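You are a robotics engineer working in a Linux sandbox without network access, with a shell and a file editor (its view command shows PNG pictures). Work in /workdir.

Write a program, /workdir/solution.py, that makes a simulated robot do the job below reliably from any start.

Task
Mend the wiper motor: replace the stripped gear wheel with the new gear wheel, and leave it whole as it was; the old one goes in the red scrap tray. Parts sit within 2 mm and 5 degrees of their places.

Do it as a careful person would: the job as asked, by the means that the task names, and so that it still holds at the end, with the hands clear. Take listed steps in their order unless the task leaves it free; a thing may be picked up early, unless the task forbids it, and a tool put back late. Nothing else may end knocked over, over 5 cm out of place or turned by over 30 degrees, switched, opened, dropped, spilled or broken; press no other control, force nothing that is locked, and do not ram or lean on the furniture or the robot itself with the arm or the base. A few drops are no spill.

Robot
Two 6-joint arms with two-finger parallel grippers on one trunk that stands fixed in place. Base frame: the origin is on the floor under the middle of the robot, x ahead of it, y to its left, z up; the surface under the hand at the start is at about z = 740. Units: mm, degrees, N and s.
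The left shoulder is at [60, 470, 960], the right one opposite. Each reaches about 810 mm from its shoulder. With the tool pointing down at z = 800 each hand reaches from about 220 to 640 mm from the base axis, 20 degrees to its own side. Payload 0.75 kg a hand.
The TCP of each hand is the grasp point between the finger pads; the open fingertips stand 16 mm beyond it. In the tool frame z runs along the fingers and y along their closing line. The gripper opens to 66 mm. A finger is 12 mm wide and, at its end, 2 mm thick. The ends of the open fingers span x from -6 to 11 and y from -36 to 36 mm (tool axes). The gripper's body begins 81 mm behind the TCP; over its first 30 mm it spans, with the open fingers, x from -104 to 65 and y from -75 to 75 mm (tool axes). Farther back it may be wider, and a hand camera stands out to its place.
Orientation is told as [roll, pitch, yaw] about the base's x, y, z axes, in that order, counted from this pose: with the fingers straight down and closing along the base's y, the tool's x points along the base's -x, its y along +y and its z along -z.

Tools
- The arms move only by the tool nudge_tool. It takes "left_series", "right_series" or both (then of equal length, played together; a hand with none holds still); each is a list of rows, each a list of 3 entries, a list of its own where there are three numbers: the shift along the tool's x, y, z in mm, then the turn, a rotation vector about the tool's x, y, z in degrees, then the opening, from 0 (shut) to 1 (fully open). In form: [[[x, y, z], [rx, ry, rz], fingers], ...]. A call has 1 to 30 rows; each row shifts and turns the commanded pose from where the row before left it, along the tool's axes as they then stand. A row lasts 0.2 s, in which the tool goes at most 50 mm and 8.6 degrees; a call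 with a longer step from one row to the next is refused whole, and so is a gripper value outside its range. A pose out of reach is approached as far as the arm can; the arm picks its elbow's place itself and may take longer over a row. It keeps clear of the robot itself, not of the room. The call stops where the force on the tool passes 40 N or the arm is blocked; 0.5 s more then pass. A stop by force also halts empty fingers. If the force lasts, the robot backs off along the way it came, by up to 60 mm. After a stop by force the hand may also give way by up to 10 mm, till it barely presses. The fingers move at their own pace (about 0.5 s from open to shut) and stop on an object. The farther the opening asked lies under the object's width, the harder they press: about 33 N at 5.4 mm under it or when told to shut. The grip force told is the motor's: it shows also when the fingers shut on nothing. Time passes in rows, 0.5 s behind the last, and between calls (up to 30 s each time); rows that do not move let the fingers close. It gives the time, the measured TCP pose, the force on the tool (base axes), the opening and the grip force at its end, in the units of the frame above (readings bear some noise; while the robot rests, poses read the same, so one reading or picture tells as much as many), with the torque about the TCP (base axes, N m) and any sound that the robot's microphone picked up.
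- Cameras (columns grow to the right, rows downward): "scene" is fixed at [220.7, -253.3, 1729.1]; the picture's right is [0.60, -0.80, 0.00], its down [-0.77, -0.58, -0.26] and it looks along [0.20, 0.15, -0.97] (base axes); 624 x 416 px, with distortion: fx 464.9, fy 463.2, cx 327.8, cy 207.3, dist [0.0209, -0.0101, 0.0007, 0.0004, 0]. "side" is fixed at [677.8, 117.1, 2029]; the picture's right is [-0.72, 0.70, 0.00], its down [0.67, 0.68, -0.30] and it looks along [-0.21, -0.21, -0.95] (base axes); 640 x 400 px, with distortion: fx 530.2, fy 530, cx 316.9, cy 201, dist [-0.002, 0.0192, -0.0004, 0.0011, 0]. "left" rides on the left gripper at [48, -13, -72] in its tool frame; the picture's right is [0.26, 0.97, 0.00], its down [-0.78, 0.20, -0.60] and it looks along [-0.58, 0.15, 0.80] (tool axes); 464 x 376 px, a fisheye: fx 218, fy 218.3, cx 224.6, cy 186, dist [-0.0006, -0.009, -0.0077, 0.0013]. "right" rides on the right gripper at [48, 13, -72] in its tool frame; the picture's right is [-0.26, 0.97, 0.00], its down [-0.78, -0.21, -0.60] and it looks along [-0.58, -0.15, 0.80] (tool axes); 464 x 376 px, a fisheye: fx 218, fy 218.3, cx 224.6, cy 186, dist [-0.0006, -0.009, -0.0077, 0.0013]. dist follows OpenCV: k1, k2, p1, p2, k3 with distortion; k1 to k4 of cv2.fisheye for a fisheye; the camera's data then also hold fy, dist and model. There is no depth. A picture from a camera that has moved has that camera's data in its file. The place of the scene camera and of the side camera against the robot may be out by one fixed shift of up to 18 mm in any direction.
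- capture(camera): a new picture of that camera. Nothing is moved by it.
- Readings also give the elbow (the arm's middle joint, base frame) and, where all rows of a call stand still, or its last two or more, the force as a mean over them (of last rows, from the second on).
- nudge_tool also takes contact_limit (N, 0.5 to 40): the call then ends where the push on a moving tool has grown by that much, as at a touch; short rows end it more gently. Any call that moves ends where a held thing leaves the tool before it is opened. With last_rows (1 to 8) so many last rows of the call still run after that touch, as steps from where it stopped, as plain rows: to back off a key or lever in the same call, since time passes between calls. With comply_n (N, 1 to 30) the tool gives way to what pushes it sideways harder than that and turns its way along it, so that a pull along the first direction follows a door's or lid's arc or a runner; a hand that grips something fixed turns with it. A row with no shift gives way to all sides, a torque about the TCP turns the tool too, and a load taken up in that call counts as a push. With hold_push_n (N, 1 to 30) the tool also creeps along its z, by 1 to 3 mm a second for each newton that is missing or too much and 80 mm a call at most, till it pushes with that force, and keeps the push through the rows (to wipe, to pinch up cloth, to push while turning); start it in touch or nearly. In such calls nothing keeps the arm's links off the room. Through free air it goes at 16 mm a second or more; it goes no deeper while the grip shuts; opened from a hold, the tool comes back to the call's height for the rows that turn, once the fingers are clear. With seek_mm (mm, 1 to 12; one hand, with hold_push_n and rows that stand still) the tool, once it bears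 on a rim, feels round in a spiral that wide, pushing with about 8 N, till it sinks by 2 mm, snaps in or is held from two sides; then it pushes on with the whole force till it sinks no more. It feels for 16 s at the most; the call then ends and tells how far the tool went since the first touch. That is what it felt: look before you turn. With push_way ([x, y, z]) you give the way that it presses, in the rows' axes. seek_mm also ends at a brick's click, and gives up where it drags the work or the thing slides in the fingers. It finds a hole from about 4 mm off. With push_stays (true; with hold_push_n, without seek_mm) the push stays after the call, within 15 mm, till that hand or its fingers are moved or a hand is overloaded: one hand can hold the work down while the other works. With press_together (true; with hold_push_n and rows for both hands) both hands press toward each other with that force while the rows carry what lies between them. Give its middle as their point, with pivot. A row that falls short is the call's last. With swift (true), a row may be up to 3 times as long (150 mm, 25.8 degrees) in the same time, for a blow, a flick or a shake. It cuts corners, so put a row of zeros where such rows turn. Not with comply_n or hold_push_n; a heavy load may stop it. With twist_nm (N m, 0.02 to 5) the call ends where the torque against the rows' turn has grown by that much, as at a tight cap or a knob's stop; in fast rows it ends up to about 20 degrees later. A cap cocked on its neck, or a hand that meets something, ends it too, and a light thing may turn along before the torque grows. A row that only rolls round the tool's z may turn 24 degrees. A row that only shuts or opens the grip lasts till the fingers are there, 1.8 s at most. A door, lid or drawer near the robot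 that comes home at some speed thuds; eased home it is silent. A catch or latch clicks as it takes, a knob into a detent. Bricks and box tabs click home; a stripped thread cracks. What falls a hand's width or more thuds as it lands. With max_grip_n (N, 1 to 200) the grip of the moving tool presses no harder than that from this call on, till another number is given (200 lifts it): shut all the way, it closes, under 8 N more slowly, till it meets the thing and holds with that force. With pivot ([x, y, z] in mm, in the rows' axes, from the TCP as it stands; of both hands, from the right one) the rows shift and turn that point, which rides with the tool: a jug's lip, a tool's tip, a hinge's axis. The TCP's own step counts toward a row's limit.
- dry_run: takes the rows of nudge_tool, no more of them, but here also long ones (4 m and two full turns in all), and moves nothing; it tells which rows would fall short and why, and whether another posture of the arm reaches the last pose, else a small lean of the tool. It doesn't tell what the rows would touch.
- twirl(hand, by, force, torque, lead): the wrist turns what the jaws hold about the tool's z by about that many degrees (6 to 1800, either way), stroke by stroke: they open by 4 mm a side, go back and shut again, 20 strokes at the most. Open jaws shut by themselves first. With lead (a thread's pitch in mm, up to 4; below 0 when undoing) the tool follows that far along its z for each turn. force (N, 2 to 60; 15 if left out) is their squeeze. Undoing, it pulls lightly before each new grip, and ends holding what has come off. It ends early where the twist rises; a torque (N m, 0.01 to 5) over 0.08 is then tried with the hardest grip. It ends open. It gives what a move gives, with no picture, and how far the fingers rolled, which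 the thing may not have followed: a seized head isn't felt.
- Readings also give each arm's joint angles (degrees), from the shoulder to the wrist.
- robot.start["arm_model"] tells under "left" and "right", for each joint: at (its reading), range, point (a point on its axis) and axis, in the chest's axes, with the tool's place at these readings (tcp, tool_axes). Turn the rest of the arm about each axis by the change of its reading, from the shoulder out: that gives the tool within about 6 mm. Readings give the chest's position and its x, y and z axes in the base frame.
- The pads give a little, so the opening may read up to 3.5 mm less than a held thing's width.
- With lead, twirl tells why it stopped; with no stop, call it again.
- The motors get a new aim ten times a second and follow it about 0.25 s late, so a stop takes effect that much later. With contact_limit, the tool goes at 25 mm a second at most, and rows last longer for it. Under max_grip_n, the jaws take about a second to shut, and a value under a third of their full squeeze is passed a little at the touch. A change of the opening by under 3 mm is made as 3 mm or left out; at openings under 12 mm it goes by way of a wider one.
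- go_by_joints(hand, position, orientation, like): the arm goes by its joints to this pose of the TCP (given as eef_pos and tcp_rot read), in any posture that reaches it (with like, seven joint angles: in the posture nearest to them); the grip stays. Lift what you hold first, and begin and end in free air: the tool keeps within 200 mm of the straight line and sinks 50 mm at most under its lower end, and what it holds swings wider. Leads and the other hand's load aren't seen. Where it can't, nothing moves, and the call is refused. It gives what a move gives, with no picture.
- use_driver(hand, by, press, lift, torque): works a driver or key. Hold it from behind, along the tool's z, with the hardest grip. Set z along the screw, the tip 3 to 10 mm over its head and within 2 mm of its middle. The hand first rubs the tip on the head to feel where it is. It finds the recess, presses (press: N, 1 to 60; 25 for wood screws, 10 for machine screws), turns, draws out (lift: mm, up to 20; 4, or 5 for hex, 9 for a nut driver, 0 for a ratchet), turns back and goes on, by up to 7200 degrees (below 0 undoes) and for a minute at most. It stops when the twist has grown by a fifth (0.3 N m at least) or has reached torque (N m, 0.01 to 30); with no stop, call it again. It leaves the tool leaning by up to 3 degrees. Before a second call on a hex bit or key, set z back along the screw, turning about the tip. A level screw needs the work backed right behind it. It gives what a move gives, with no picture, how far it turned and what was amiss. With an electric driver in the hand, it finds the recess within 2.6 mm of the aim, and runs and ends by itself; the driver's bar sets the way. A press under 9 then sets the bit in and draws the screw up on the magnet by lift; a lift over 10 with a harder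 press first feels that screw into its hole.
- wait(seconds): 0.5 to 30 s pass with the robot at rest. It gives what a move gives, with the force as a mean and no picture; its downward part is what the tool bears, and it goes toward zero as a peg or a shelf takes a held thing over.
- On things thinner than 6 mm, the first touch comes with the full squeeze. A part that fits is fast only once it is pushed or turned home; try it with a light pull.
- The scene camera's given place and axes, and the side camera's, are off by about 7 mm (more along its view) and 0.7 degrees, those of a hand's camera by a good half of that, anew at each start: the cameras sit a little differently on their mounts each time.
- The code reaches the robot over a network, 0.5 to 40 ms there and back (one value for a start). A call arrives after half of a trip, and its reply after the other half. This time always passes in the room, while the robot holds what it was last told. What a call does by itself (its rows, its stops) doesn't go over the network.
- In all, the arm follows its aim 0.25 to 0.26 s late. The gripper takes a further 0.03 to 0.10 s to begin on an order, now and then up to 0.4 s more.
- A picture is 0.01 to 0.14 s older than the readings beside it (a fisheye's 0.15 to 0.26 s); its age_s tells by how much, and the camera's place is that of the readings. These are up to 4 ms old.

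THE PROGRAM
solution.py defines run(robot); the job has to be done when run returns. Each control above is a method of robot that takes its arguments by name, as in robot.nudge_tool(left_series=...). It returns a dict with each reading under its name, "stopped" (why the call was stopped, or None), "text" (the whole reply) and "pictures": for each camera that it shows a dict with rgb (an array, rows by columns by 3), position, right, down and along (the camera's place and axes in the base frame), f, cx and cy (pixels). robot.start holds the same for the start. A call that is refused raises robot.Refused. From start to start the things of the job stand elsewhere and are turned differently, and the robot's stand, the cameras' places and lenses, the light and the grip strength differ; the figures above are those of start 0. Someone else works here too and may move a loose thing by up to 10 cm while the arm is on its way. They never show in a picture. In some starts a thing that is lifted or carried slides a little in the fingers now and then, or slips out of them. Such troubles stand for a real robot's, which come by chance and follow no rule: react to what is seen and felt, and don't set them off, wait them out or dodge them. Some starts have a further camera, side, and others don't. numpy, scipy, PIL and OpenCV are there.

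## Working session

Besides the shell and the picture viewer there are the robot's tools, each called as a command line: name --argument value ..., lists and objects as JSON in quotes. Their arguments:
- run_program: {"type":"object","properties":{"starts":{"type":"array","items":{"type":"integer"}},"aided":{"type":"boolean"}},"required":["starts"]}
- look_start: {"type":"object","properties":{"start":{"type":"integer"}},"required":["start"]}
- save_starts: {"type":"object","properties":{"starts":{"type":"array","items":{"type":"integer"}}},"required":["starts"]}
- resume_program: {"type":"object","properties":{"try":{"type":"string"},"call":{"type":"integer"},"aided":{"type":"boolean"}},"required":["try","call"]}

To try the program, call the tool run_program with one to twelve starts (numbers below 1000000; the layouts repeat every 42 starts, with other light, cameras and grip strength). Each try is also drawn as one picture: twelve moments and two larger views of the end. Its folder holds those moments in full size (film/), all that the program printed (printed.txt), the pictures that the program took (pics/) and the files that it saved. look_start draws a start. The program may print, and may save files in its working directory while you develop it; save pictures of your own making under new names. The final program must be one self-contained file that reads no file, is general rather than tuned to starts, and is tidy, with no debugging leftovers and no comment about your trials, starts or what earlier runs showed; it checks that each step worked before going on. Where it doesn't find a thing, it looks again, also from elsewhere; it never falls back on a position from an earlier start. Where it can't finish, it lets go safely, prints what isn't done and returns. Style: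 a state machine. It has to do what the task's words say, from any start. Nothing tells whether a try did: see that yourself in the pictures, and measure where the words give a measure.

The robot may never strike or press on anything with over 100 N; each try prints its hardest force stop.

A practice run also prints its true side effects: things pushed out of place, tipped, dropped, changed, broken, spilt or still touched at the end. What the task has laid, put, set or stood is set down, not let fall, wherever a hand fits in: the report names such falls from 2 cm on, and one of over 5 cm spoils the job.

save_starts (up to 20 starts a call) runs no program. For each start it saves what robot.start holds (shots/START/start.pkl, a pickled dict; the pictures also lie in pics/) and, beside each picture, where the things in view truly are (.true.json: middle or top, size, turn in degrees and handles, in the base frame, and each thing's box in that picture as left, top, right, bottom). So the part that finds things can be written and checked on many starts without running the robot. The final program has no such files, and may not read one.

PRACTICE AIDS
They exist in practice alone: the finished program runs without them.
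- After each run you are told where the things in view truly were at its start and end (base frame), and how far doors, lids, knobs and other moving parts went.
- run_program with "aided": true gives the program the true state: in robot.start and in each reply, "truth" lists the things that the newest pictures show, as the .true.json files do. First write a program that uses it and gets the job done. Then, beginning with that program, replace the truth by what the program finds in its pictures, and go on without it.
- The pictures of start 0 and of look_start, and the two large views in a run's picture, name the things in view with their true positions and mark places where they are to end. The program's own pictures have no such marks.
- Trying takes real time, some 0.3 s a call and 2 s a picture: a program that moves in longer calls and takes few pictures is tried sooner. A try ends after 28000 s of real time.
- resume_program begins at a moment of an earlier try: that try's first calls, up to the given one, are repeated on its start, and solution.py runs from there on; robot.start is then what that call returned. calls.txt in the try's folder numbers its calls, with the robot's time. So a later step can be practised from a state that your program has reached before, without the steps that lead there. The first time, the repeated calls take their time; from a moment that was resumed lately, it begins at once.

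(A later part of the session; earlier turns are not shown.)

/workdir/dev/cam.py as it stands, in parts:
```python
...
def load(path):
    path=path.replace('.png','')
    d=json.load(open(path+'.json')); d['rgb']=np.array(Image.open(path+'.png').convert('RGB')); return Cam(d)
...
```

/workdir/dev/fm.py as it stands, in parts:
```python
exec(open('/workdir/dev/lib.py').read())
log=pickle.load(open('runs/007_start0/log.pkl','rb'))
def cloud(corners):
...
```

```bash
cd /workdir && cat src/50_hand.py
```

```text
# -------------------------------------------------------------------------------------------------- hand

SAFE_HEIGHT = 826.0          # nothing on the board stands as high
FINGER = [cloud([(4.9, 0, 0), (-4.9, 0, 0), (4.9, 2.1, 0), (-4.9, 2.1, 0), (12, 3, -32), (12, 13, -32),
                 (-28, 6.5, -62), (-28, 25, -62)]),
          cloud([(12, 8, -32), (15, 15, -42), (15, 35, -42), (15, 35, -55), (15, 15, -55), (-28, 6.5, -62),
                 (-28, 55, -62)])]
GRIPPER = np.vstack([box((-108, 61), (-75, 75), (-97,)), box((30, 60), (0, 28), (-86,))])
LOOKOUTS = [(-110, -130, 950), (-130, 40, 950), (-110, -290, 950), (40, -230, 950), (10, -40, 950), (120, -150, 920)]


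def finger_pieces(gap):
    return [(piece + [0, gap / 2, 0]) * [1, side, 1] for piece in FINGER for side in (-1, 1)]


def finger_outline(gap):
    strokes = [((4.85, 0.1, 0), (-4.85, 0.1, 0), 5, 0.15), ((-4.85, 0.1, 0), (-27.6, 6.5, -61.5), 14, 0.03),
               ((11.9, 13, -31.5), (4.85, 2.1, 0), 12, 0.05)]
    return [stroke(*((np.array(ends) + [0, gap / 2, 0]) * [1, side, 1])[::side], count, black_inside, margin)
            for *ends, count, margin in strokes for side in (-1, 1)]


def leaning(place, yaw, lean):
    """The tips at a place, pointing down and by lean degrees towards yaw."""
    return frame(turn(UP * yaw) @ turn([0, -lean, 0]) @ TOOL_DOWN, place)


class Hand:
    """The right hand with its camera: knows where its tips, the motor and the loose things are on the board."""

    def __init__(self, robot, things):
        self.robot, self.things = robot, things
        self.arm = Arm(robot, "right")
        self.base = np.eye(4)                   # the frame of the readings
        self.error = np.zeros(6)                # from where the tips are read to where they are
        self.mount = self.camera = None         # the camera in the tips' frame: as it is told, and as it truly is
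        self.motor = CASE
        self.load = self.hold = None            # the part in the fingers, and its pose in the tips' frame
        self.picture, self.sightings = None, []

    @property
    def tip(self):
        return offset(self.base @ self.arm.pose, self.error)

    def reading(self, tip):
        return inverse(self.base) @ frame(turn(-self.error[3:]) @ tip[:3, :3], tip[:3, 3] - self.error[:3])

    # -- seeing

    def calibrate(self):
        """Finds the camera's true place on the hand from the open fingers, where they show against the light."""
        picture = Picture(self.robot.capture(camera="right")["pictures"]["right"])
        self.mount = inverse(self.arm.pose) @ picture.pose
        fingers = Body(lambda step: inverse(offset(self.mount, step)), lambda eye: finger_outline(self.arm.gap), None)
        result = fit(picture, [fingers], [3, 3, 3, 0.2, 0.2, 0.2], (20, 14, 8, 4, 2, 2))
        if result.found[0] > 0.7 * result.sought[0]:
            self.camera = offset(self.mount, result.values)
        return self.camera is not None

    def capture(self):
        picture = self.picture = Picture(self.robot.capture(camera="right")["pictures"]["right"])
        self.arm.note(picture.pose @ inverse(self.mount))
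        picture.pose = self.tip @ self.camera
        picture.hidden |= picture.shape(self.tip, finger_pieces(self.arm.gap), 2)
        if self.load:
            self.load.pose = self.tip @ self.hold

    def hidden_by(self, things):
        mask = self.picture.hidden.copy()
        for thing in things:
            if thing.pose is not None:
                mask |= self.picture.shape(thing.pose, thing.pieces, 2)
        return mask

    def landmarks(self, tip, shift, tilt, reaches):
        """Fits the board and the motor near this pose of the tips; gives their poses and the share that was found."""
        self.picture.pose = tip @ self.camera
        hidden = self.hidden_by(self.things)

        def board(values):
            return inverse(offset(tip, values[:6]) @ self.camera)

        bodies = [Body(board, board_outline, hidden),
                  Body(lambda values: board(values) @ offset(self.motor, values[6:]), motor_outline, hidden)]
        result = fit(self.picture, bodies, [shift] * 3 + [tilt] * 3 + [0.3, 0.3, 0.1, 0.25, 0.25, 0.25], reaches)
        motor = offset(self.motor, result.values[6:]) if result.found[1] > 30 else self.motor
        return offset(tip, result.values[:6]), motor, result.found.sum() / max(50, result.sought.sum())

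    def settle_on(self, tip):
        """Takes this as the tips' pose, and lays the frame of the readings so that it suits all such sightings."""
        self.sightings.append([complex(*self.arm.pose[:2, 3]), complex(*tip[:2, 3])])
        read, seen = np.transpose(self.sightings)
        spin = np.vdot(read - read.mean(), seen - seen.mean()) + 500 * complex(*self.base[:2, 0])
        shift = seen.mean() - read.mean() * spin / abs(spin)
        self.base = frame(turn(UP * np.angle(spin, deg=True)), (shift.real, shift.imag, 0))
        self.error = difference(self.base @ self.arm.pose, tip)

    def look(self):
        """Takes a picture and corrects the poses of the tips, the motor and the load; tells whether it could."""
        self.capture()
        for shift, tilt, reaches in ((2.5, 1.0, (10, 6, 3, 2)), (8, 2.5, (30, 20, 12, 6, 3, 2))):
            tip, motor, share = self.landmarks(self.tip, shift, tilt, reaches)
            if share > 0.5:
                self.motor = motor
                self.settle_on(tip)
                break
        self.picture.pose = self.tip @ self.camera
        if self.load:
            self.watch_load()
        return share > 0.5

    def find_board(self):
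        """Looks for the board's yellow rectangle, turned any way, in a new picture."""
        self.capture()
        cell = 6
        places, rgb, shown = self.picture.plan_view(BOARD_TOP, None, cell)
        evidence = ((2 * yellow(rgb) - 1) * shown).astype(np.float32)
        grid = np.stack(np.meshgrid(*[np.arange(-60, 61) * cell] * 2, [0], indexing="ij"), -1)[:, :, 0]
        guesses = []
        for yaw in range(0, 360, 4):
            inside = ground(*np.moveaxis(grid @ turn(UP * yaw), -1, 0)[:2]) == BOARD_TOP
            score = cv2.filter2D(evidence, -1, inside.astype(np.float32), borderType=cv2.BORDER_CONSTANT)
            best = np.unravel_index(score.argmax(), score.shape)
            guesses.append((score[best], inverse(frame(turn(UP * yaw), places[best] * [1, 1, 0]))))
        first = int(np.argmax([score for score, _ in guesses]))
        for _, board in (guesses[first], guesses[(first + len(guesses) // 2) % len(guesses)]):
            tip, _, share = self.landmarks(board @ self.tip, 25, 5, (35, 25, 16, 10, 6, 3, 2))
            self.picture.pose = tip @ self.camera
            if share > 0.5 and self.shown_share(carry(CASE, box((25, 59), (-125, -60), (20,))), black) > 0.4:
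                self.base = board @ self.base
                self.settle_on(tip)
                return True
        return False

    def shown_share(self, points, likeness, hidden=None):
        """The share of those points that show which have a colour; nothing where few of them show."""
        pixels = self.picture.pixels(carry(inverse(self.picture.pose), points))
        shown = self.picture.shows(pixels, hidden)
        return likeness(self.picture.colours(pixels))[shown].mean() if shown.mean() > 0.25 else np.nan

    def match(self, thing, pose, shift, tilt, reaches):
        """Fits a thing near a pose in the newest picture; gives its pose and the share of its outline found."""
        picture, middle = self.picture, frame(origin=(0, 0, thing.level))
        distance = length(thing.middle(pose) - picture.pose[:3, 3])
        hidden = self.hidden_by([other for other in self.things if other is not thing and other.pose is not None
                                 and length(other.middle() - picture.pose[:3, 3]) < distance])

        def moved(values):
            return offset(pose @ middle, values) @ inverse(middle)

        body = Body(lambda values: inverse(picture.pose) @ moved(values), thing.outline, hidden)
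        result = fit(picture, [body], np.r_[np.broadcast_to(shift, 3), np.broadcast_to(tilt, 3)], reaches)
        coloured = self.shown_share(carry(moved(result.values), thing.spots), thing.likeness, hidden) > 0.5
        return moved(result.values), coloured * result.found[0] / max(30, result.sought[0])

    def watch_load(self):
        """Checks how the part sits in the fingers, since it may slide."""
        for shift, tilt, reaches in ((0.5, 1.0, (4, 2, 2)), (4, 8, (18, 12, 7, 4, 2, 2))):
            pose, share = self.match(self.load, self.tip @ self.hold, shift, tilt, reaches)
            if share > 0.55:
                self.hold = inverse(self.tip) @ pose
                break
        self.load.pose = self.tip @ self.hold

    def follow(self, thing):
        """Corrects the pose of a thing that has kept its place; tells whether it has."""
        pose, share = self.match(thing, thing.pose, (3, 3, 1.5), thing.play, (12, 7, 4, 2, 2))
        if share > 0.55:
            thing.pose = pose
        return share > 0.55

    def glimpses(self, thing):
        """Places in the newest picture with the thing's colour and size, the best first."""
        picture, cell = self.picture, 3
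        hidden = (self.hidden_by([other for other in self.things if other is not thing and other is not thing.under])
                  | picture.shape(np.eye(4), BOARD_PIECES, 2) | picture.shape(self.motor, MOTOR_PIECES, 2))
        places, rgb, shown = picture.plan_view(BOARD_TOP + thing.level, hidden, cell)
        layers = np.dstack([thing.likeness(rgb) * shown, shown]).astype(np.float32)

        def within(radius):
            kernel = cv2.getStructuringElement(cv2.MORPH_ELLIPSE, (2 * int(radius / cell) + 1,) * 2)
            return cv2.filter2D(layers, -1, kernel.astype(np.float32)), kernel.sum()

        (inner, area), (outer, _) = within(thing.patch), within(1.8 * thing.patch)
        outer -= inner
        score = inner[..., 0] / np.maximum(inner[..., 1], 0.5 * area) - outer[..., 0] / (outer[..., 1] + 1)
        score[(np.abs(places[..., 0] - 10) > 250) | (np.abs(places[..., 1] + 60) > 400)] = 0
        found = []
        while score.max() > 0.25 and len(found) < 3:
            found.append(places[np.unravel_index(score.argmax(), score.shape)])
            score[np.linalg.norm(places - found[-1], axis=-1) < 2 * thing.patch] = 0
        return found

    def recognise(self, thing):
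        """Finds the thing in the newest picture, however it lies; tells whether it could."""
        eye = self.picture.pose[:3, 3]
        matches = [self.match(thing, pose, (6, 6, 2), np.maximum(thing.play, 3), (20, 12, 7, 4, 2, 2))
                   for place in self.glimpses(thing) for pose in thing.postures(eye, unit(place - eye))]
        pose, share = max(matches, key=lambda match: match[1], default=(None, 0))
        if share > 0.55:
            thing.pose = pose
        return share > 0.55

    def inspect(self, thing, place):
        """Looks for the thing from close above a place."""
        try:
            self.travel(self.natural(place + UP * (25 + 1.3 * thing.patch)))
        except OutOfReach:
            return False
        return (thing.pose is not None and self.follow(thing)) or self.recognise(thing)

    def find(self, thing, near):
        """Looks for the thing near a place, and then from one lookout after the other."""
        if near is not None and self.inspect(thing, near):
            return True
        thing.pose = None
        for lookout in [None] + LOOKOUTS:
            if lookout:
                self.travel(self.natural(np.array(lookout, float), 0))
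            for place in self.glimpses(thing):
                if self.inspect(thing, place):
                    return True
        return False

    # -- moving

    def bearing(self, place):
        away = place - carry(self.base, self.arm.shoulder)
        return np.degrees(np.arctan2(away[1], away[0]))

    def natural(self, place, lean=15):
        """The tips at a place, leaning away from the shoulder by lean degrees, or as much more as the arm needs."""
        for more in range(0, 45, 5):
            tip = leaning(place, self.bearing(place), lean + more)
            if self.arm.reaches(self.reading(self.raised(tip))):
                return tip
        raise OutOfReach(place.round())

    def walls(self, but):
        return FIXTURES + [wall for thing in self.things if thing is not but and thing.pose is not None
                           for wall in thing.walls()]

    def stance(self, part, pose, holds):
        """The handiest pose of the tips that has the part at this pose, with any spin and one of these holds."""
        hand = np.vstack(finger_pieces(part.opening) + [GRIPPER])
        walls, options = self.walls(part), []
        for rank, hold in enumerate(holds):
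            for spin in range(0, 360, 10):
                tip = pose @ frame(turn(UP * spin)) @ inverse(hold)
                points = carry(tip, hand)
                awkward = length(difference(leaning(tip[:3, 3], self.bearing(tip[:3, 3]), 15), tip)[3:])
                if np.all(points[:, 2] > ground(points[:, 0], points[:, 1])):
                    options.append((awkward + 8 * rank + 10 * max(0, 8 - clearance(points, walls)), tip))
        for _, tip in sorted(options, key=lambda option: option[0]):
            if self.arm.reaches(self.reading(tip)) and self.arm.reaches(self.reading(self.raised(tip))):
                return tip
        raise OutOfReach(pose[:3, 3].round())

    def raised(self, tip):
        """The pose straight above, at which the tips and their load pass over everything."""
        lowest = self.load.points(tip @ self.hold)[:, 2].min() if self.load else tip[2, 3]
        return offset(tip, UP * max(0.0, SAFE_HEIGHT - lowest))

    def go(self, tip, pace=25.0, learn=True):
        self.arm.move(self.reading(tip), pace, learn)
        if self.load and self.arm.gap < self.load.hub - 6:
            raise Stopped("the fingers are empty")

    def travel(self, goal):
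        """Goes to the goal, or to a safe height over it, and looks."""
        start, goal = self.raised(self.tip), self.raised(goal)
        way = difference(start, goal)
        if start[2, 3] > self.tip[2, 3] + 3 and length(way[:2]) + length(way[3:]) > 8:
            self.go(start, 12)
        if length(way[3:]) > 100:
            self.go(self.raised(self.natural((start[:3, 3] + goal[:3, 3]) / 2)))
        self.go(goal)
        self.look()

    def load_in(self, place):
        """The load's foot in the frame of a place."""
        return carry(inverse(place), self.load.pose[:3, 3])

    def bring(self, place, height, pace=4.0, learn=True):
        """Brings the load's foot to a height over a place and its axis in line, and looks."""
        axes = self.load.pose[:3, :3]
        pose = frame(swing(axes[:, 2], place[:3, 2]) @ axes, carry(place, UP * height))
        self.go(pose @ inverse(self.hold), pace, learn)
        self.look()
```

```bash
cd /workdir && cat src/60_job.py dev/tail.py dev/tr.sh dev/lib.py
```

```text
# --------------------------------------------------------------------------------------------------- job

class Failed(Exception):
    """A step did not work and cannot be tried again."""


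class Job:
    """The state machine: each state is a method that gives the next one."""

    MOST_TURNS = 24

    def __init__(self, robot):
        self.robot = robot
        self.old, self.new = OldGear("stripped gear wheel"), NewGear("new gear wheel")
        self.disc, self.cover, self.tray = Disc("contact disc"), Cover("cover"), Tray("scrap tray")
        self.old.under = self.tray
        self.parts = [self.old, self.new, self.disc, self.cover]
        self.hand = Hand(robot, self.parts + [self.tray])
        self.stack = []                 # the parts in the gear case, from the bottom up
        self.part = self.then = None    # the part in work, and the state that follows its lifting
        self.turns = 0

    def run(self):
        state = self.make_room
        while state:
            try:
                state = state()
            except Stopped as stop:
                print("stopped:", stop)
                state = self.recover
            except (Failed, OutOfReach, self.robot.Refused) as trouble:
                print("cannot go on:", type(trouble).__name__, trouble)
                state = None if state == self.give_up else self.give_up

    # -- getting ready

    def make_room(self):
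        left = Arm(self.robot, "left")
        left.move(frame(left.pose[:3, :3], (250, 330, 1030)))
        return self.find_motor

    def find_motor(self):
        hand = self.hand
        for place in ((320, -170, 950), (270, -20, 960), (400, -330, 960), (250, -330, 1000)):
            hand.go(hand.natural(np.array(place, float), 0))
            if (hand.camera is not None or hand.calibrate()) and hand.find_board():
                break
        else:
            raise Failed("the work board is not in sight")
        for place in ((-110, -200, 950), (-70, -90, 920)):
            hand.travel(hand.natural(np.array(place, float), 0))
        self.stack = [self.old, self.disc, self.cover]
        self.place_stack()
        return self.find_things

    def find_things(self):
        for thing in (self.new, self.tray):
            self.find(thing)
        return self.plan

    def find(self, thing):
        if not self.hand.find(thing, None if thing.pose is None else thing.middle()):
            raise Failed(f"the {thing.name} is not to be found")

    def seat_of(self, part):
        return self.hand.motor @ frame(origin=UP * part.seat)

    def place_stack(self):
        for part in self.stack:
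            part.pose = self.seat_of(part)

    def plan(self):
        """Picks the next part to move and where it goes."""
        self.turns += 1
        if self.turns > self.MOST_TURNS:
            raise Failed("too many attempts")
        whole = [self.new, self.disc, self.cover]
        if self.old in self.stack:
            self.part = self.stack[-1]
            self.then = self.scrap if self.part is self.old else self.park
        elif not self.tray.holds(self.old):
            self.part, self.then = self.old, self.scrap
        elif self.stack != whole:
            self.part, self.then = whole[len(self.stack)], self.line_up
        else:
            return self.finish
        return self.approach

    # -- taking a part

    def approach(self):
        hand, part = self.hand, self.part
        hand.arm.fingers(part.opening)
        if part not in self.stack:
            self.find(part)
        holds = [inverse(leaning(UP * part.grip, 0, lean)) for lean in (15, 25, 35)]
        hand.hold = inverse(hand.stance(part, part.pose, holds)) @ part.pose
        hand.travel(part.pose @ frame(origin=UP * 22) @ inverse(hand.hold))
        return self.grasp

    def grasp(self):
        hand, part = self.hand, self.part

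        def go_to(height, pace):
            hand.go(part.pose @ frame(origin=UP * height) @ inverse(hand.hold), pace)
            hand.look()

        def in_place():
            self.place_stack()
            return part in self.stack or hand.follow(part)

        def miss():
            return carry(inverse(part.pose), hand.tip[:3, 3]) - UP * part.grip

        for height in (20, 5, 0, 0, 0, 0):
            if not in_place():
                hand.go(offset(hand.tip, part.pose[:3, 2] * 25), 5)
                return self.plan
            if miss()[2] > height + 8 or (height == 0 and length(miss() * [1, 1, 0.7]) > 0.9):
                go_to(height, 10 if height > 5 else 4)
            elif height == 0:
                break
        in_place()
        hand.arm.fingers(0)
        if abs(hand.arm.gap - part.hub + 1) > 3:
            print(f"missed the {part.name}")
            return self.let_go
        hand.load, hand.hold = part, inverse(hand.tip) @ part.pose
        hand.look()
        return self.lift

    def lift(self):
        hand, part = self.hand, self.part
        if part in self.stack:
            for _ in range(10):
                height = hand.load_in(hand.motor)[2]
                if height > part.entry + 2:
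                    break
                hand.bring(hand.motor, min(height + 12, part.entry + 5), 2)
            else:
                raise Failed(f"the {part.name} does not come out")
            self.stack.remove(part)
        else:
            hand.go(offset(hand.tip, UP * 15), 3)
            hand.look()
        return self.then

    # -- putting it somewhere

    def carry_over(self, place):
        hand = self.hand
        hand.travel(hand.stance(self.part, place, [hand.hold]))

    def sink(self, place, most):
        """Lowers the load till its foot is at the place, commanding at most so much farther; gives the rest."""
        hand, press = self.hand, 0.0
        while (height := hand.load_in(place())[2]) > 0.6 and press <= most:
            hand.bring(place(), max(0.0, height - 10) - press, 2, learn=False)
            if hand.load_in(place())[2] > height - 0.5:
                press += 2 + press / 2
        if press:
            hand.go(hand.tip, learn=False)
        return height

    def bare(self, spot):
        """Whether nothing but the board shows round this spot."""
        points = np.vstack([ring(spot, radius, 24).points for radius in range(8, int(self.part.radius) + 8, 8)])
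        hidden = self.hand.hidden_by([self.part]) | self.hand.picture.shape(self.hand.motor, MOTOR_PIECES, 3)
        return not self.hand.shown_share(points, yellow, hidden) < 0.9

    def park(self):
        hand, part = self.hand, self.part
        walls, edge = hand.walls(part), part.radius + 12
        spots = [np.array([x, y, BOARD_TOP]) for x in np.arange(BOARD_X[0] + edge, BOARD_X[1] - edge, 8)
                 for y in np.arange(BOARD_Y[0] + edge, BOARD_Y[1] - edge, 8)]
        room = [min(clearance(np.array([spot - UP * 200]), walls) - part.radius, 30) for spot in spots]
        ranked = sorted((length(spot[:2]) - 8 * free, *spot) for spot, free in zip(spots, room) if free > 12)
        for _, *spot in ranked:
            place = frame(origin=spot)
            if hand.arm.reaches(hand.reading(leaning(spot + UP * 110, hand.bearing(np.array(spot)), 12))):
                if self.bare(spot):
                    self.carry_over(place)
                    if self.bare(spot):
                        hand.bring(place, 8, 12)
                        self.sink(lambda: place, 5)
                        return self.let_go
        raise Failed(f"there is no room for the {part.name}")

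    def scrap(self):
        hand, tray = self.hand, self.tray

        def floor():
            return tray.pose @ frame(origin=UP * tray.floor)

        for _ in range(3):
            self.carry_over(floor())
            if hand.follow(tray):
                hand.bring(floor(), 32, 12)
                if hand.follow(tray):
                    hand.bring(floor(), 8, 8)
                    self.sink(floor, 5)
                    return self.let_go
            if not hand.recognise(tray):
                self.find(tray)
        raise Failed("the tray does not keep still")

    def line_up(self):
        self.place_stack()
        self.carry_over(self.hand.motor @ frame(origin=UP * (self.part.entry + 8)))
        return self.insert

    def insert(self):
        """Lines the part up just over its seat and lowers it; where it lands on the edge, tries a little aside."""
        hand, part = self.hand, self.part
        aims = [np.zeros(3)] * 2 + [turn(UP * yaw) @ [far, 0, 0] for far in (1.2, 2.2) for yaw in range(0, 360, 60)]
        for aim in aims:
            def place():
                return hand.motor @ frame(origin=aim)

            for attempt in range(6):
                hand.bring(place(), part.entry + 3)
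                if length(hand.load_in(place())[:2]) < 0.35 + 0.08 * attempt:
                    break
            hand.bring(place(), part.entry - 5, 2, learn=False)
            if hand.load_in(place())[2] < part.entry - 2:
                self.sink(lambda: self.seat_of(part), 25)
                return self.let_go
        raise Failed(f"the {part.name} does not go in")

    def let_go(self):
        hand, part = self.hand, self.part
        hand.arm.fingers(part.opening)
        hand.load = None
        hand.go(offset(hand.tip, part.pose[:3, 2] * 22), 4)
        return self.check

    def check(self):
        """Looks where the part has come to lie."""
        hand, part = self.hand, self.part
        self.find(part)
        seat = self.seat_of(part)
        if part not in self.stack and length(part.pose[:3, 3] - seat[:3, 3]) < 2.5:
            self.stack.append(part)
        return self.plan

    # -- troubles and the end

    def recover(self):
        hand = self.hand
        hand.arm.recover()
        if hand.load and hand.arm.gap < hand.load.hub - 6:
            hand.load = None
            hand.arm.fingers(self.part.opening)
            return self.check
        raise Failed("the arm met something")

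    def finish(self):
        hand = self.hand
        hand.arm.fingers(FULL_GAP)
        hand.travel(hand.natural(np.array(LOOKOUTS[0], float), 0))
        print("done: the new gear wheel is in, the case is closed and the old wheel is in the scrap tray")

    def give_up(self):
        print("not done")


def run(robot):
    Job(robot).run()


# ---- dev logging
import pickle, traceback, zlib
np.set_printoptions(suppress=True, linewidth=250, precision=1)
LOG, TR = [], []
def _say(*a): TR.append(' '.join(str(x) for x in a))
_NAMES = {'stripped gear wheel': 'stripped gear wheel', 'new gear wheel': 'new gear wheel', 'contact disc': 'contact disc', 'cover': 'gear case cover', 'scrap tray': 'red scrap tray'}
class _Spy:
    def __init__(s, r): s.r = r; s.start = r.start; s.Refused = r.Refused; s.last = None; s.n = 0; s.t = 0
    def __getattr__(s, k):
        def f(**kw):
            s.n += 1
            rep = getattr(s.r, k)(**kw)
            if k == 'capture': s.last = rep
            s.t = rep.get('time', s.t)
            if rep.get('stopped') or rep.get('sound') or 'sound' in rep.get('text', '') or 'heard' in rep.get('text', ''): _say('   REPLY', s.n, k, rep['text'][:900].replace('\n', ' | '))
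            return rep
        return f
def _wrap(cls, name, after):
    old = getattr(cls, name)
    def f(s, *a, **k):
        r = old(s, *a, **k); after(s, r, *a, **k); return r
    setattr(cls, name, f)
_STATE = ['']; _LM = [None]; _MS = []
def _lm(s, r, *a): _LM[0] = r[2]
def _match(s, r, thing, *a): _MS.append((thing.name[:3], round(float(r[1]), 2)))
def _look(s, r):
    rep = s.robot.last; p = dict(rep['pictures']['right']); p['rgb'] = cv2.imencode('.png', np.asarray(p['rgb'], np.uint8))[1]
    LOG.append(dict(tag=_STATE[0], pic=p, tip=s.tip, cam=s.camera, read=s.arm.pose, q=s.arm.joints, gap=s.arm.gap, truth=rep.get('truth'), motor=s.motor, load=s.load and s.load.name, hold=s.hold, poses={t.name: t.pose for t in s.things}, call=s.robot.n, base=s.base))
    x = ''
    if s.load:
        x = f"{s.load.name[:3]} foot {s.load_in(s.motor)} ax {np.degrees((inverse(s.motor) @ s.load.pose)[:2, 2])} hold {carry(s.hold, UP * s.load.grip)} {np.degrees(s.hold[:2, 2])}"
    tr = ' '.join(f"{t['name'][:3]}{[int(v) for v in t['centre']]}/{t['tilt']}" for t in rep.get('truth') or [] if t['name'] in ('wiper motor', _NAMES.get(_JOB[0].part and _JOB[0].part.name)))
    _say(len(LOG) - 1, f'c{s.robot.n}', _STATE[0], 'tip', s.tip[:3, 3], 'err', s.error, 'lm %.2f' % (_LM[0] or 0), 'mot', difference(CASE, s.motor), 'F', s.arm.force, 'g', s.arm.gap, x, _MS[-3:], tr); _MS.clear()
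def _seen(s, r, thing): _say('     ', thing.name, r, _MS[-14:], None if thing.pose is None else (thing.middle(), np.degrees(thing.pose[:2, 2]))); _MS.clear()
def _move(s, r, goal, pace=25, learn=True): _say('        miss', difference(goal, s.pose), 'p', pace, 'up', s.lead_up.round(2).tolist(), 'dn', s.lead_down.round(2).tolist())
_wrap(Hand, 'landmarks', _lm); _wrap(Hand, 'match', _match); _wrap(Hand, 'look', _look); _wrap(Hand, 'find_board', _look)
_wrap(Hand, 'follow', _seen); _wrap(Hand, 'recognise', _seen); _wrap(Arm, 'move', _move)
_JOB = [None]; _SEQ = []
def _state(name):
    old = getattr(Job, name)
    def f(s):
        _STATE[0] = name; _say('==', name, s.part and s.part.name, 't', s.robot.t)
        if name not in ('plan', 'grasp', 'lift', 'let_go', 'check', 'line_up', 'make_room', 'find_motor', 'find_things'): _SEQ.append(f"{name[:4]}:{s.part.name[:3] if s.part else ''}")
        return old(s)
    setattr(Job, name, f)
for _n in STATES if 'STATES' in globals() else 'make_room find_motor find_things plan approach grasp lift park scrap line_up insert let_go check recover finish give_up'.split():
    if hasattr(Job, _n): _state(_n)
def run(robot):
    try:
        _JOB[0] = Job(_Spy(robot)); _JOB[0].run()
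    except Exception:
        print(traceback.format_exc()[-900:])
    finally:
        print(' '.join(_SEQ), 'looks', len(LOG))
        pickle.dump(LOG, open('log.pkl', 'wb')); open('trace.txt', 'w').write('\n'.join(TR) + '\n')
#!/bin/sh
# tr.sh run from to [all]
f=$(ls -d /workdir/runs/$1*)/trace.txt
if [ -n "$4" ]; then cat $f; else grep -v '^        miss' $f; fi | sed 's/  */ /g; s/\[ /[/g; s/ \]/]/g; s/\. / /g; s/\.\]/]/g' | awk -v a=$2 -v b=$3 '/^[0-9]+ c/{n=$1} n>=a && n<=b' | cut -c1-${W:-330}
import glob,sys
np_src=''.join(open(f).read() for f in sorted(glob.glob('/workdir/src/[1-6]0_*.py')))
exec(np_src)
import pickle
np.set_printoptions(suppress=True,linewidth=200,precision=2)
```

```bash
cd /workdir && ls runs/008_start0 runs/008_start0/film | head -40; cat runs/008_start0/printed.txt | head -20; cat shots/0/pics/*scene.true.json | head -c 2500; echo; dev/tr.sh 008 0 200 | cut -c1-260 | head -90
```

```text
runs/008_start0:
calls.txt
film
film.png
log.pkl
pics
printed.txt
solution.py
trace.txt

runs/008_start0/film:
00_0s.png
01_14s.png
02_26s.png
03_46s.png
04_58s.png
05_71s.png
06_83s.png
07_94s.png
08_106s.png
09_129s.png
10_145s.png
11_162s.png
stopped: stopped in row 7 (right hand): the held thing left the tool; the commanded pose is now the measured one
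cannot go on: Failed the stripped gear wheel is not to be found
not done
appr:cov park:cov appr:con park:con appr:str reco:str give:str looks 54
{"time_s": 0.0, "things": [{"name": "new gear wheel", "centre": [321.0, -183.0, 779.0], "size": [59.0, 59.0, 54.0], "yaw": -94.0, "tilt": 0, "foot_top_z": [752.0, 806.0], "box": [321, 254, 352, 284]}, {"name": "gear case cover", "centre": [427.0, -41.0, 805.0], "size": [72.0, 72.0, 21.0], "yaw": -90.0, "tilt": 1, "foot_top_z": [794.0, 816.0], "box": [295, 170, 329, 203]}, {"name": "scrap", "top": [507.0, -265.0, 756.0], "size": [114.0, 104.0], "yaw": -90.0}, {"name": "red scrap tray", "centre": [507.0, -265.0, 767.0], "size": [120.0, 110.0, 30.0], "yaw": -90.0, "tilt": 0, "foot_top_z": [752.0, 782.0], "box": [383, 187, 458, 260]}, {"name": "wiper motor", "centre": [442.0, -87.0, 778.0], "size": [179.0, 108.0, 53.0], "yaw": -90.0, "tilt": 1, "foot_top_z": [750.0, 806.0], "box": [290, 162, 379, 219]}, {"name": "yellow work board", "centre": [452.0, -60.0, 761.0], "size": [550.0, 300.0, 42.0], "yaw": -90.0, "tilt": 0, "foot_top_z": [740.0, 782.0], "box": [198, 76, 463, 324]}]}
== make_room None t 0
== find_motor None t 4.0
0 c4 find_motor tip [-105.3 -130.2 951.1] err [-0 0 -0.4 -2.4 -2.3 -2.5] lm 0.75 mot [0 0 0 0 0 0] F [-0.9 0.1 0.4] g 65.9 [] wip[442, -87, 778]/1
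1 c6 find_motor tip [-114.6 -198.9 951.6] err [-0.3 -0.3 -0.3 -2.3 -2.1 0.1] lm 0.79 mot [-0.1 0.1 0 0.2 0 -0.2] F [-2.5 -1.6 -0.5] g 65.9 [] wip[442, -87, 778]/1
2 c8 find_motor tip [-68.1 -92.3 920.1] err [0.2 -0 -1 -2.5 -2 0.7] lm 0.77 mot [-0.1 0.2 0 0.2 -0 -0.2] F [-1.9 -2.6 0.2] g 65.9 [] wip[442, -87, 778]/1
== find_things None t 12.0
3 c10 find_things tip [-102.8 -137.6 851] err [-1.5 0.7 -0.6 -2.2 -1.3 1.7] lm 0.76 mot [-0.1 0.2 0 0.1 -0.2 -0.1] F [0.6 0 1.1] g 65.9 [] wip[442, -87, 778]/1
 new gear wheel True [('new', 0.03), ('new', 0.23), ('new', 0.04), ('new', 0.0), ('new', 0.05), ('new', 0.02), ('new', 0.21), ('new', 0.21), ('new', 0.32), ('new', 0.3), ('new', 0.21), ('new', 0.11), ('new', 0.11), ('new', 0.12)] (array([-107.8, -143.7, 794.4]
4 c12 find_things tip [77.5 -247.1 858.2] err [-1.6 0.7 0.9 -2.7 -0.8 1.7] lm 0.86 mot [-0.2 0.3 0 0.1 -0.2 -0.2] F [-1.3 -0.7 -0.1] g 65.9 [] wip[442, -87, 778]/1
 scrap tray True [('scr', 0.85), ('scr', 0.07), ('scr', 0.06), ('scr', 0.07), ('scr', 0.41), ('scr', 0.45), ('scr', 0.06), ('scr', 0.09), ('scr', 0.08)] (array([79.1, -224.5, 765.6]), array([-1.7, 1]))
== plan None t 18.4
== approach cover t 18.4
5 c15 approach tip [0.4 -0.4 824.7] err [-0.3 0.6 -1.9 -2.3 -1.8 1.3] lm 0.93 mot [-0.2 0.4 0 0.1 -0.1 -0] F [-1.9 -1.5 -0.7] g 55.0 [] gea[427, -41, 805]/1 wip[442, -87, 778]/1
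== grasp cover t 23.6
6 c17 grasp tip [0.2 1 812.5] err [-0.1 0.5 -2.2 -2.3 -1.8 1.4] lm 0.94 mot [-0.2 0.5 0 0.1 -0 -0] F [0.6 1.4 1.1] g 55.0 [] gea[427, -41, 805]/1 wip[442, -87, 778]/1
7 c19 grasp tip [-1.1 -1 806.3] err [-0.3 -0 -3.2 -2.2 -1.8 1.4] lm 0.95 mot [-0.1 0.5 0 0.1 0.1 -0] F [-3.7 -3.9 -0.1] g 55.0 [] gea[427, -41, 805]/1 wip[442, -87, 778]/1
8 c21 grasp tip [0.7 0.2 807.7] err [0.1 0.6 -2.1 -2.2 -1.8 1.4] lm 0.94 mot [-0.2 0.4 0 0.1 0.2 -0] F [-1.7 -1.5 -0.7] g 55.0 [] gea[427, -41, 805]/1 wip[442, -87, 778]/1
9 c23 grasp tip [0.3 0.3 807.6] err [-0.1 0.3 -2.1 -2.3 -1.8 1.4] lm 0.94 mot [-0 0.3 0 0.1 0.2 -0] F [-0.5 -0.7 2.9] g 36.5 cov foot [0 0 12.3] ax [-0.3 0] hold [0.1 -0 -0.3] [-14.4 -0] [('cov', 0.93)] gea[427, -41, 805]/1 wip[442, -87, 778]/1
== lift cover t 30.2
 REPLY 24 nudge_tool time: 32.9 | left_eef_pos: [251.6, 331.4, 1049.2] | left_tcp_rot: [-0.5, 0.0, -0.3] | left_contact_force: [-1.5, 0.3, 1.0] | left_wrist_torque: [-0.03, 0.0, 0.0] | left_finger_gap: 65.9 | left_finger_force: 0.0 | left_joint angles: [35.5, 
10 c25 lift tip [-0.6 -1.2 812.6] err [-0.4 0.4 -2.1 -2.3 -1.5 1.2] lm 0.95 mot [-0.2 0.2 0 -0 0.2 0] F [3 3.6 -0.2] g 36.5 cov foot [-0.7 -1.1 17.4] ax [0.5 0.2] hold [-0.2 -0 -0.4] [-14.4 -0.1] [('cov', 0.92)] gea[427, -43, 810]/1 wip[442, -87, 778]/1
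11 c27 lift tip [1.1 -2 815] err [0.2 0.1 -1.3 -2.4 -1.8 1.3] lm 0.92 mot [-0.3 0.1 0 -0 0.2 0] F [2.5 2.3 0.7] g 36.5 cov foot [1.3 -1.7 19.9] ax [-0.2 0.9] hold [-0.4 0.1 -0.4] [-14.8 -0] [('cov', 0.98)] gea[428, -43, 812]/0 wip[442, -87, 778]/1
12 c29 lift tip [-2 -1 815.1] err [-0.8 0.2 -2 -2.4 -1.6 1.3] lm 0.93 mot [-0.3 0.1 0 -0 0.3 0.1] F [1.8 2.6 0.5] g 36.5 cov foot [-1.9 -0.6 20] ax [0.4 0.4] hold [-0.4 -0 -0.5] [-15 0] [('cov', 0.95)] gea[426, -42, 812]/1 wip[442, -87, 778]/1
13 c31 lift tip [0.5 -1.1 817.8] err [-0.2 0.3 -2 -2.2 -1.7 1.3] lm 0.92 mot [-0.4 0 0.1 -0.1 0.3 0.1] F [0.5 1.2 -0.4] g 36.5 cov foot [0.7 -0.6 22.8] ax [0 0.1] hold [-0.4 0 -0.5] [-15.2 0.1] [('cov', 0.98)] gea[428, -43, 815]/1 wip[442, -87, 778]/1
== park cover t 38.9
14 c34 park tip [-43.5 102.9 837.6] err [1.3 -0.1 -3.3 -2.1 -2.3 0.7] lm 0.83 mot [-0.4 0 0.1 -0.1 0.3 0.1] F [-1.2 -3.2 0.3] g 36.5 cov foot [-43 103.5 40.8] ax [-1.6 0] hold [-0.1 0 -0.2] [-14.3 0.1] [('cov', 1.0)] gea[384, 62, 835]/1 wip[442, -87, 778]/1
15 c36 park tip [-44.5 105.4 769] err [1.4 -0.5 -3.7 -1.8 -2 1] lm 0.80 mot [-0.4 0 0.1 -0.1 0.3 0.1] F [-0.8 -2.3 0.1] g 36.5 cov foot [-43.8 105.4 -27.7] ax [0 0.8] hold [-0.3 0.1 -0.2] [-14.5 0.2] [('cov', 0.93)] gea[382, 64, 766]/0 wip[442, -87, 778]/1
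16 c38 park tip [-44.3 106.3 765.3] err [1.5 0.1 -3.3 -1.8 -2.2 1.2] lm 0.73 mot [-0.4 0 0.1 -0.1 0.3 0.1] F [-1.9 -5.3 0.6] g 36.5 cov foot [-43.4 106.2 -31.5] ax [-0.9 0.3] hold [-0.1 0.1 -0.2] [-14.3 0.1] [('cov', 1.0)] gea[382, 65, 763]/0 wip[442, -87, 778
== let_go cover t 48.4
== check cover t 52.3
17 c42 check tip [-44.4 106.9 831.8] err [0.6 -0.8 -3.4 -2.3 -2.3 0.9] lm 0.85 mot [-0.4 0 0.1 -0.1 0.3 0.1] F [-0.1 0.6 0.3] g 55.4 [] gea[382, 65, 762]/0 wip[442, -87, 778]/1
 cover True [('cov', 1.0)] (array([-45.1, 105.7, 760.9]), array([-0.1, 0.3]))
== plan cover t 54.0
== approach contact disc t 54.0
18 c45 approach tip [-1 3.2 831] err [0.3 1.6 -1.5 -2 -2 1.4] lm 0.88 mot [-0.3 -0 0.1 -0 0.3 0.1] F [-1.8 -2.1 0.7] g 43.5 [] con[427, -42, 801]/1 wip[442, -87, 778]/1
== grasp contact disc t 57.9
19 c47 grasp tip [-0 -2.4 822] err [0.5 0.5 -2.2 -2.1 -1.9 1.5] lm 0.90 mot [-0.3 -0 0.1 -0 0.3 0.1] F [-2.3 -4.6 -0.1] g 43.5 [] con[427, -42, 801]/1 wip[442, -87, 778]/1
20 c49 grasp tip [-0.6 1.1 807.2] err [-0.2 0.4 -1.9 -2.2 -1.8 1.5] lm 0.89 mot [-0.3 -0.1 0.1 0 0.3 0.1] F [0.1 -1.3 0.7] g 43.5 [] con[427, -42, 801]/1 wip[442, -87, 778]/1
21 c51 grasp tip [0.2 1.1 800.7] err [-0 0.6 -1.9 -2.1 -1.9 1.6] lm 0.88 mot [-0.3 -0.1 0.1 0 0.5 0.1] F [0.4 -0.6 0.3] g 43.5 [] con[427, -42, 801]/1 wip[442, -87, 778]/1
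22 c53 grasp tip [-1.6 -1.4 800.2] err [-0.8 -0.2 -2.7 -2.2 -1.6 1.5] lm 0.90 mot [-0.3 -0.1 0.1 0 0.5 0.1] F [-1.4 -2.5 1.1] g 43.5 [] con[427, -42, 801]/1 wip[442, -87, 778]/1
23 c55 grasp tip [0 -0.5 800.1] err [-0.2 0.3 -2.1 -2.3 -1.7 1.6] lm 0.90 mot [-0.3 -0.1 0.1 0 0.6 0.1] F [-0.6 -1 0.4] g 43.5 [] con[427, -42, 801]/1 wip[442, -87, 778]/1
24 c57 grasp tip [0.3 -0.4 800.3] err [-0.3 0.3 -2.1 -2.3 -1.7 1.6] lm 0.88 mot [-0.3 -0.1 0.1 -0 0.6 0.1] F [-2 -2.3 -0.4] g 25.4 con foot [0.1 -0.2 12] ax [-0.3 0.6] hold [0.3 0.2 0] [-15 0.4] [('con', 0.63)] con[427, -42, 801]/1 wip[442, -87, 778]/1
== lift contact disc t 68.2
25 c59 lift tip [-0 0.3 812.4] err [-0.9 0 -2.1 -2.3 -1.5 1.5] lm 0.91 mot [-0.3 -0.1 0.1 -0.1 0.6 0] F [1.8 2.5 0.6] g 25.4 con foot [-0.6 0.2 24.6] ax [-0.6 -0.4] hold [0.5 0.2 -0.6] [-14.4 0.7] [('con', 0.73)] con[428, -41, 813]/1 wip[442, -87, 778]/1
26 c61 lift tip [1.7 -0.9 821.2] err [-0.7 -0.3 -2.3 -2.4 -1.6 1.4] lm 0.91 mot [-0.3 -0.1 0.1 -0.2 0.5 0] F [-1.6 -1 0.6] g 25.4 con foot [0.8 -1.1 33.9] ax [-0.7 -0.2] hold [0.7 0.2 -1] [-14 1] [('con', 0.73)] con[429, -42, 822]/1 wip[442, -87, 778]/1
== park contact disc t 73.5
27 c64 park tip [-86.3 -54.2 837.2] err [-0 1.2 -1.6 -2 -1.9 1.8] lm 0.75 mot [-0.3 -0.1 0.1 -0.2 0.5 0] F [-0.4 -1.2 -0.3] g 25.4 con foot [-87.1 -54.1 49.2] ax [-1.8 -0.8] hold [0.5 0.1 -1] [-13.6 1] [('con', 0.78)] con[341, -96, 837]/1 wip[442, -87, 778]/1
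28 c66 park tip [-87.1 -58.6 765.5] err [-0 1.2 -1.6 -2 -1.9 1.8] lm 0.40 mot [-0.3 -0.1 0.1 -0.2 0.5 0] F [-0.9 -1.6 -0.1] g 25.4 con foot [-87.3 -59.3 -22.4] ax [-1.2 0.2] hold [0.7 0.2 -1.1] [-13.2 1.1] [('con', 0.76)] con[339, -101, 766]/1 wip[442, -87, 77
29 c68 park tip [-87.1 -56.9 758.4] err [-0 1.2 -1.6 -2 -1.9 1.8] lm 0.38 mot [-0.3 -0.1 0.1 -0.2 0.5 0] F [-0.7 -1 2.3] g 25.4 con foot [-87 -57.5 -29.6] ax [-1.2 0.1] hold [0.6 0.2 -0.9] [-13.1 1.1] [('con', 0.73)] con[339, -99, 759]/1 wip[442, -87, 778]/1
30 c70 park tip [-87.9 -57.8 758.7] err [-0 1.2 -1.6 -2 -1.9 1.8] lm 0.40 mot [-0.3 -0.1 0.1 -0.2 0.5 0] F [-0.2 -1.1 0.8] g 25.4 con foot [-87.9 -58.4 -29.3] ax [-1.2 0.3] hold [0.6 0.2 -1] [-12.8 1.1] [('con', 0.71)] con[338, -100, 759]/1 wip[442, -87, 778]/
31 c72 park tip [-86.6 -57.1 758.7] err [-0 1.2 -1.6 -2 -1.9 1.8] lm 0.40 mot [-0.3 -0.1 0.1 -0.2 0.5 0] F [0.5 -1.4 2.2] g 25.4 con foot [-86.5 -57.7 -29.3] ax [-1.4 0.2] hold [0.6 0.2 -0.9] [-12.6 1.2] [('con', 0.73)] con[340, -99, 759]/1 wip[442, -87, 778]/
32 c74 park tip [-84.6 -53.6 758.2] err [-0 1.2 -1.6 -2 -1.9 1.8] lm 0.40 mot [-0.3 -0.1 0.1 -0.2 0.5 0] F [-0.8 -1.3 8.3] g 25.4 con foot [-84.4 -54.2 -29.8] ax [-1.9 -0.2] hold [0.5 0.2 -1] [-12.5 1.5] [('con', 0.75)] con[341, -96, 759]/1 wip[442, -87, 778]/
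== let_go contact disc t 90.2
== check contact disc t 94.1
33 c79 check tip [-87.1 -55.2 826.8] err [-0.8 0 -1.7 -2.2 -1.4 1.9] lm 0.81 mot [-0.4 -0.1 0.1 -0.2 0.5 0] F [0.3 0.4 0.6] g 44.3 [] con[342, -96, 758]/0 wip[442, -87, 778]/1
 contact disc True [('con', 0.86)] (array([-86.1, -54.9, 762.9]), array([-0.3, -0.1]))
== plan contact disc t 95.8
== approach stripped gear wheel t 95.8
34 c82 approach tip [-2.2 -0.6 824.9] err [0.1 0 -1.8 -2.3 -1.9 1.5] lm 0.90 mot [-0.4 -0 0.1 -0.1 0.4 0] F [-3.1 -3.1 0.1] g 35.5 [] str[427, -41, 783]/1 wip[442, -87, 778]/1
== grasp stripped gear wheel t 99.9
35 c84 grasp tip [0.5 1.7 805.7] err [-0.4 0 -2.2 -2.3 -1.8 1.6] lm 0.88 mot [-0.3 -0 0.1 -0 0.5 0] F [0.4 0.4 1.2] g 35.5 [] str[427, -41, 783]/1 wip[442, -87, 778]/1
36 c86 grasp tip [-0.1 0.3 800.7] err [-0.2 0.4 -2.1 -2.2 -1.7 1.6] lm 0.86 mot [-0.3 -0.1 0.1 -0 0.5 0] F [-0.8 -1.3 -0.1] g 35.5 [] str[427, -41, 783]/1 wip[442, -87, 778]/1
37 c88 grasp tip [-0.1 0 800.6] err [-0.2 0.2 -2.1 -2.3 -1.7 1.6] lm 0.87 mot [-0.3 -0.1 0.1 -0.1 0.6 0] F [-2.5 -1.4 1.7] g 16.6 str foot [-8.7 -0.4 -21.3] ax [6.8 -1.3] hold [2.3 1.6 -4.7] [-18.2 -5.9] [('str', 0.36), ('str', 0.64)] str[427, -41, 783]/1 wip[
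== lift stripped gear wheel t 105.6
38 c90 lift tip [-0.6 0.1 801.7] err [-0 0.7 -1.3 -2.2 -1.8 1.9] lm 0.88 mot [-0.3 -0.1 0.1 -0.1 0.6 0] F [-0.5 -1.1 -6.7] g 16.8 str foot [-7.3 -4 -16.6] ax [2.6 1.1] hold [3.2 0.6 -9.3] [-19.5 -7] [('str', 0.36), ('str', 0.61)] str[427, -41, 784]/1 wip[442, 
39 c92 lift tip [0.1 0.3 802] err [-0.4 0.7 -1.3 -2.1 -1.9 1.7] lm 0.87 mot [0.2 0 0.1 0 0.6 -0.2] F [-1.4 -1.6 -5.3] g 17.0 str foot [-6.6 -4.1 -16.5] ax [1.5 1.2] hold [3.2 0.6 -9.3] [-19.9 -7.3] [('str', 0.66)] str[428, -40, 784]/1 wip[442, -87, 778]/1
40 c94 lift tip [0.6 0.4 802.5] err [-0.4 0.2 -1.1 -2.1 -1.9 1.7] lm 0.88 mot [0.6 0.2 0.1 0.1 0.7 -0.4] F [-5.4 -3.1 -0.5] g 17.0 str foot [-6.7 -4 -16] ax [1.6 1.1] hold [3.4 0.6 -9.4] [-20 -7.7] [('str', 0.62)] str[428, -40, 785]/1 wip[442, -87, 778]/1
41 c96 lift tip [1.4 0.8 802.9] err [0.1 0.5 -1.7 -2.1 -1.9 1.9] lm 0.87 mot [1 0.3 0.2 0 0.7 -0.3] F [-4.3 -3 -3.8] g 17.2 str foot [-6.3 -3.8 -15.8] ax [1 0.8] hold [3.7 0.7 -9.4] [-19.9 -7.8] [('str', 0.62)] str[428, -40, 785]/1 wip[442, -86, 779]/1
42 c98 lift tip [1.1 0.4 806.5] err [-1 0.1 -2.3 -2 -2.4 1.6] lm 0.80 mot [1 0.4 0.2 0.4 1 -0.5] F [-6.5 -7.6 -2.7] g 17.4 str foot [-6.8 -5 -12.8] ax [0.3 1.3] hold [4.5 0.8 -9.2] [-19.9 -7.9] [('str', 0.72)] str[429, -40, 789]/2 wip[443, -86, 780]/3
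43 c100 lift tip [1.7 0.4 810] err [-3.2 -1.3 -3.5 -2 -2.8 1.5] lm 0.67 mot [1.1 0.4 0.2 0.6 1.1 -0.7] F [-6.3 -6 -2.3] g 17.4 str foot [-8.8 -4.5 -11.4] ax [2.9 0.4] hold [5.7 1.2 -7.3] [-20.9 -10.3] [('str', 0.2), ('str', 0.78)] str[430, -39, 793]/5 wip[443,
44 c102 lift tip [8.5 3.5 816.5] err [-3.2 -1.3 -3.5 -2 -2.8 1.5] lm 0.40 mot [1.1 0.4 0.2 0.6 1.1 -0.7] F [-5.5 -7.3 -3.2] g 17.8 str foot [-6.2 -1.5 -6.8] ax [5.6 -0.6] hold [8.2 2.1 -6.5] [-22.8 -15.1] [('str', 0.1), ('str', 0.65)] str[436, -35, 799]/8 wip[
45 c104 lift tip [1.6 -0.8 821.1] err [-10 -5 -0 -1.8 -3 1.8] lm 0.54 mot [1.2 0.5 0.2 0.4 1.2 -0.6] F [-5.4 -4.9 -7.8] g 18.3 str foot [-13.5 -5.7 -3.8] ax [5.3 -1] hold [8.8 2.6 -5.9] [-23.9 -19.8] [('str', 0.37), ('str', 0.71)] str[436, -35, 799]/8 wip[447,
46 c106 lift tip [0.9 -0.2 823.1] err [-16.8 -8.4 2 -2 -2.8 2.3] lm 0.56 mot [1.2 0.5 0.2 0.4 1.2 -0.5] F [-8 -8.3 -1.6] g 18.3 str foot [-14.8 -6.3 -3.4] ax [4.9 -0.2] hold [9.9 3.2 -5.4] [-24.4 -23.2] [('str', 0.38), ('str', 0.72)] str[443, -31, 799]/9 wip[4
 REPLY 107 nudge_tool time: 134.6 | left_eef_pos: [252.1, 331.4, 1048.1] | left_tcp_rot: [-0.4, 0.2, -0.2] | left_contact_force: [0.3, -0.6, 1.1] | left_wrist_torque: [0.03, 0.04, 0.0] | left_finger_gap: 65.9 | left_finger_force: 0.1 | left_joint angles: [35.5
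== recover stripped gear wheel t 134.6
== check stripped gear wheel t 139.2
47 c112 check tip [-4.8 -8.5 870.4] err [-13.7 -10.6 -2.1 -2.3 -1.8 3] lm 0.91 mot [0.7 0.4 0.2 0.3 1.1 -0.6] F [-3.3 -2.4 0.4] g 35.9 [] str[443, -30, 783]/1 wip[456, -77, 778]/1
 stripped gear wheel False [('str', 0.46)] (array([-9.6, -6.4, 817.2]), array([6.3, -1.2]))
 stripped gear wheel False [] (array([-9.6, -6.4, 817.2]), array([6.3, -1.2]))
48 c114 check tip [-102.7 -133 962.1] err [-9.5 -13 6.9 -2.1 -3.1 2.9] lm 0.74 mot [0.5 0.3 0.2 0.4 1 -0.7] F [-0.8 -1.7 0.2] g 35.9 [] str[443, -30, 783]/1 wip[456, -77, 778]/1
49 c116 check tip [-130.2 40.2 938.3] err [-12.2 -13.1 -1.7 -2 -2.2 1.6] lm 0.87 mot [0.5 0.3 0.2 0.4 0.9 -0.7] F [-3.1 -6.9 -2.4] g 35.9 [] str[443, -30, 783]/1 wip[456, -77, 778]/1
50 c118 check tip [-106.6 -290.2 956.5] err [-12.2 -13.1 -1.7 -2 -2.2 1.6] lm 0.40 mot [0.5 0.3 0.2 0.4 0.9 -0.7] F [-1.4 -0.9 0.6] g 35.9 [] wip[456, -77, 778]/1
51 c120 check tip [44.3 -227.2 954] err [-6.4 -9.7 1.4 -2.9 -0.9 2.5] lm 0.69 mot [0.3 0.2 0.2 0.3 0.8 -0.7] F [-2.6 -2.5 -0.3] g 35.9 [] str[443, -30, 783]/1 wip[456, -77, 778]/1
52 c122 check tip [8.9 -38.6 944.6] err [-11.3 -8.8 -0.2 -2.7 -1.8 1.9] lm 0.88 mot [0.3 0.3 0.2 0.3 0.7 -0.7] F [0.9 0.2 0.1] g 35.9 [] str[443, -30, 783]/1 wip[456, -77, 778]/1
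53 c124 check tip [123.3 -149.3 920.4] err [-8.5 -5.4 0.3 -2.8 -1.4 2.4] lm 0.86 mot [0.1 0.3 0.2 0.3 0.6 -0.9] F [-5.8 -3.5 -2.5] g 35.9 [] str[443, -30, 783]/1 wip[456, -77, 778]/1
== give_up stripped gear wheel t 161.5
```

View /workdir/start0/pics/000_scene.png

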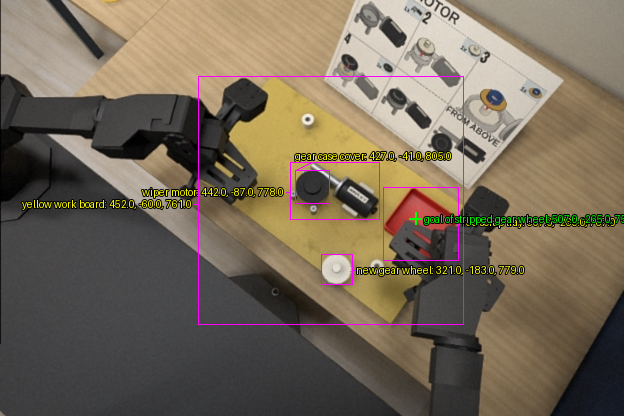

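```bash
cd /workdir && cat > dev/dumplog.py <<'EOF'
# dumplog.py RUN out scale idxs cols [x0,y0,x1,y1]
import sys,glob,pickle,cv2,numpy as np
run=glob.glob(f'/workdir/runs/{sys.argv[1]}*')[0]
L=pickle.load(open(run+'/log.pkl','rb'));sc=float(sys.argv[3]);cols=int(sys.argv[5])
idx=[]
for s in sys.argv[4].split(','):
    if '-' in s: a,b=s.split('-');idx+=list(range(int(a),int(b)+1))
    else: idx.append(int(s))
ims=[]
for i in idx:
    rgb=L[i]['pic']['rgb']
    if rgb.ndim<3: rgb=cv2.imdecode(rgb,1)
    im=np.ascontiguousarray(rgb[...,::-1])
    if len(sys.argv)>6:
        x0,y0,x1,y1=map(int,sys.argv[6].split(','));im=im[y0:y1,x0:x1]
    im=cv2.resize(im,None,fx=sc,fy=sc,interpolation=cv2.INTER_CUBIC)
    cv2.putText(im,f"{i} {L[i]['tag']}",(4,16),0,0.55,(255,0,255),2);ims.append(im)
while len(ims)%cols: ims.append(ims[0]*0)
cv2.imwrite(sys.argv[2],np.vstack([np.hstack(ims[k:k+cols]) for k in range(0,len(ims),cols)]))
EOF
python3 dev/dumplog.py 008 dev/a.png 1.5 3,8,9,13,24,26,34,36,37 3 60,20,400,290
```

```text
(no output)
```

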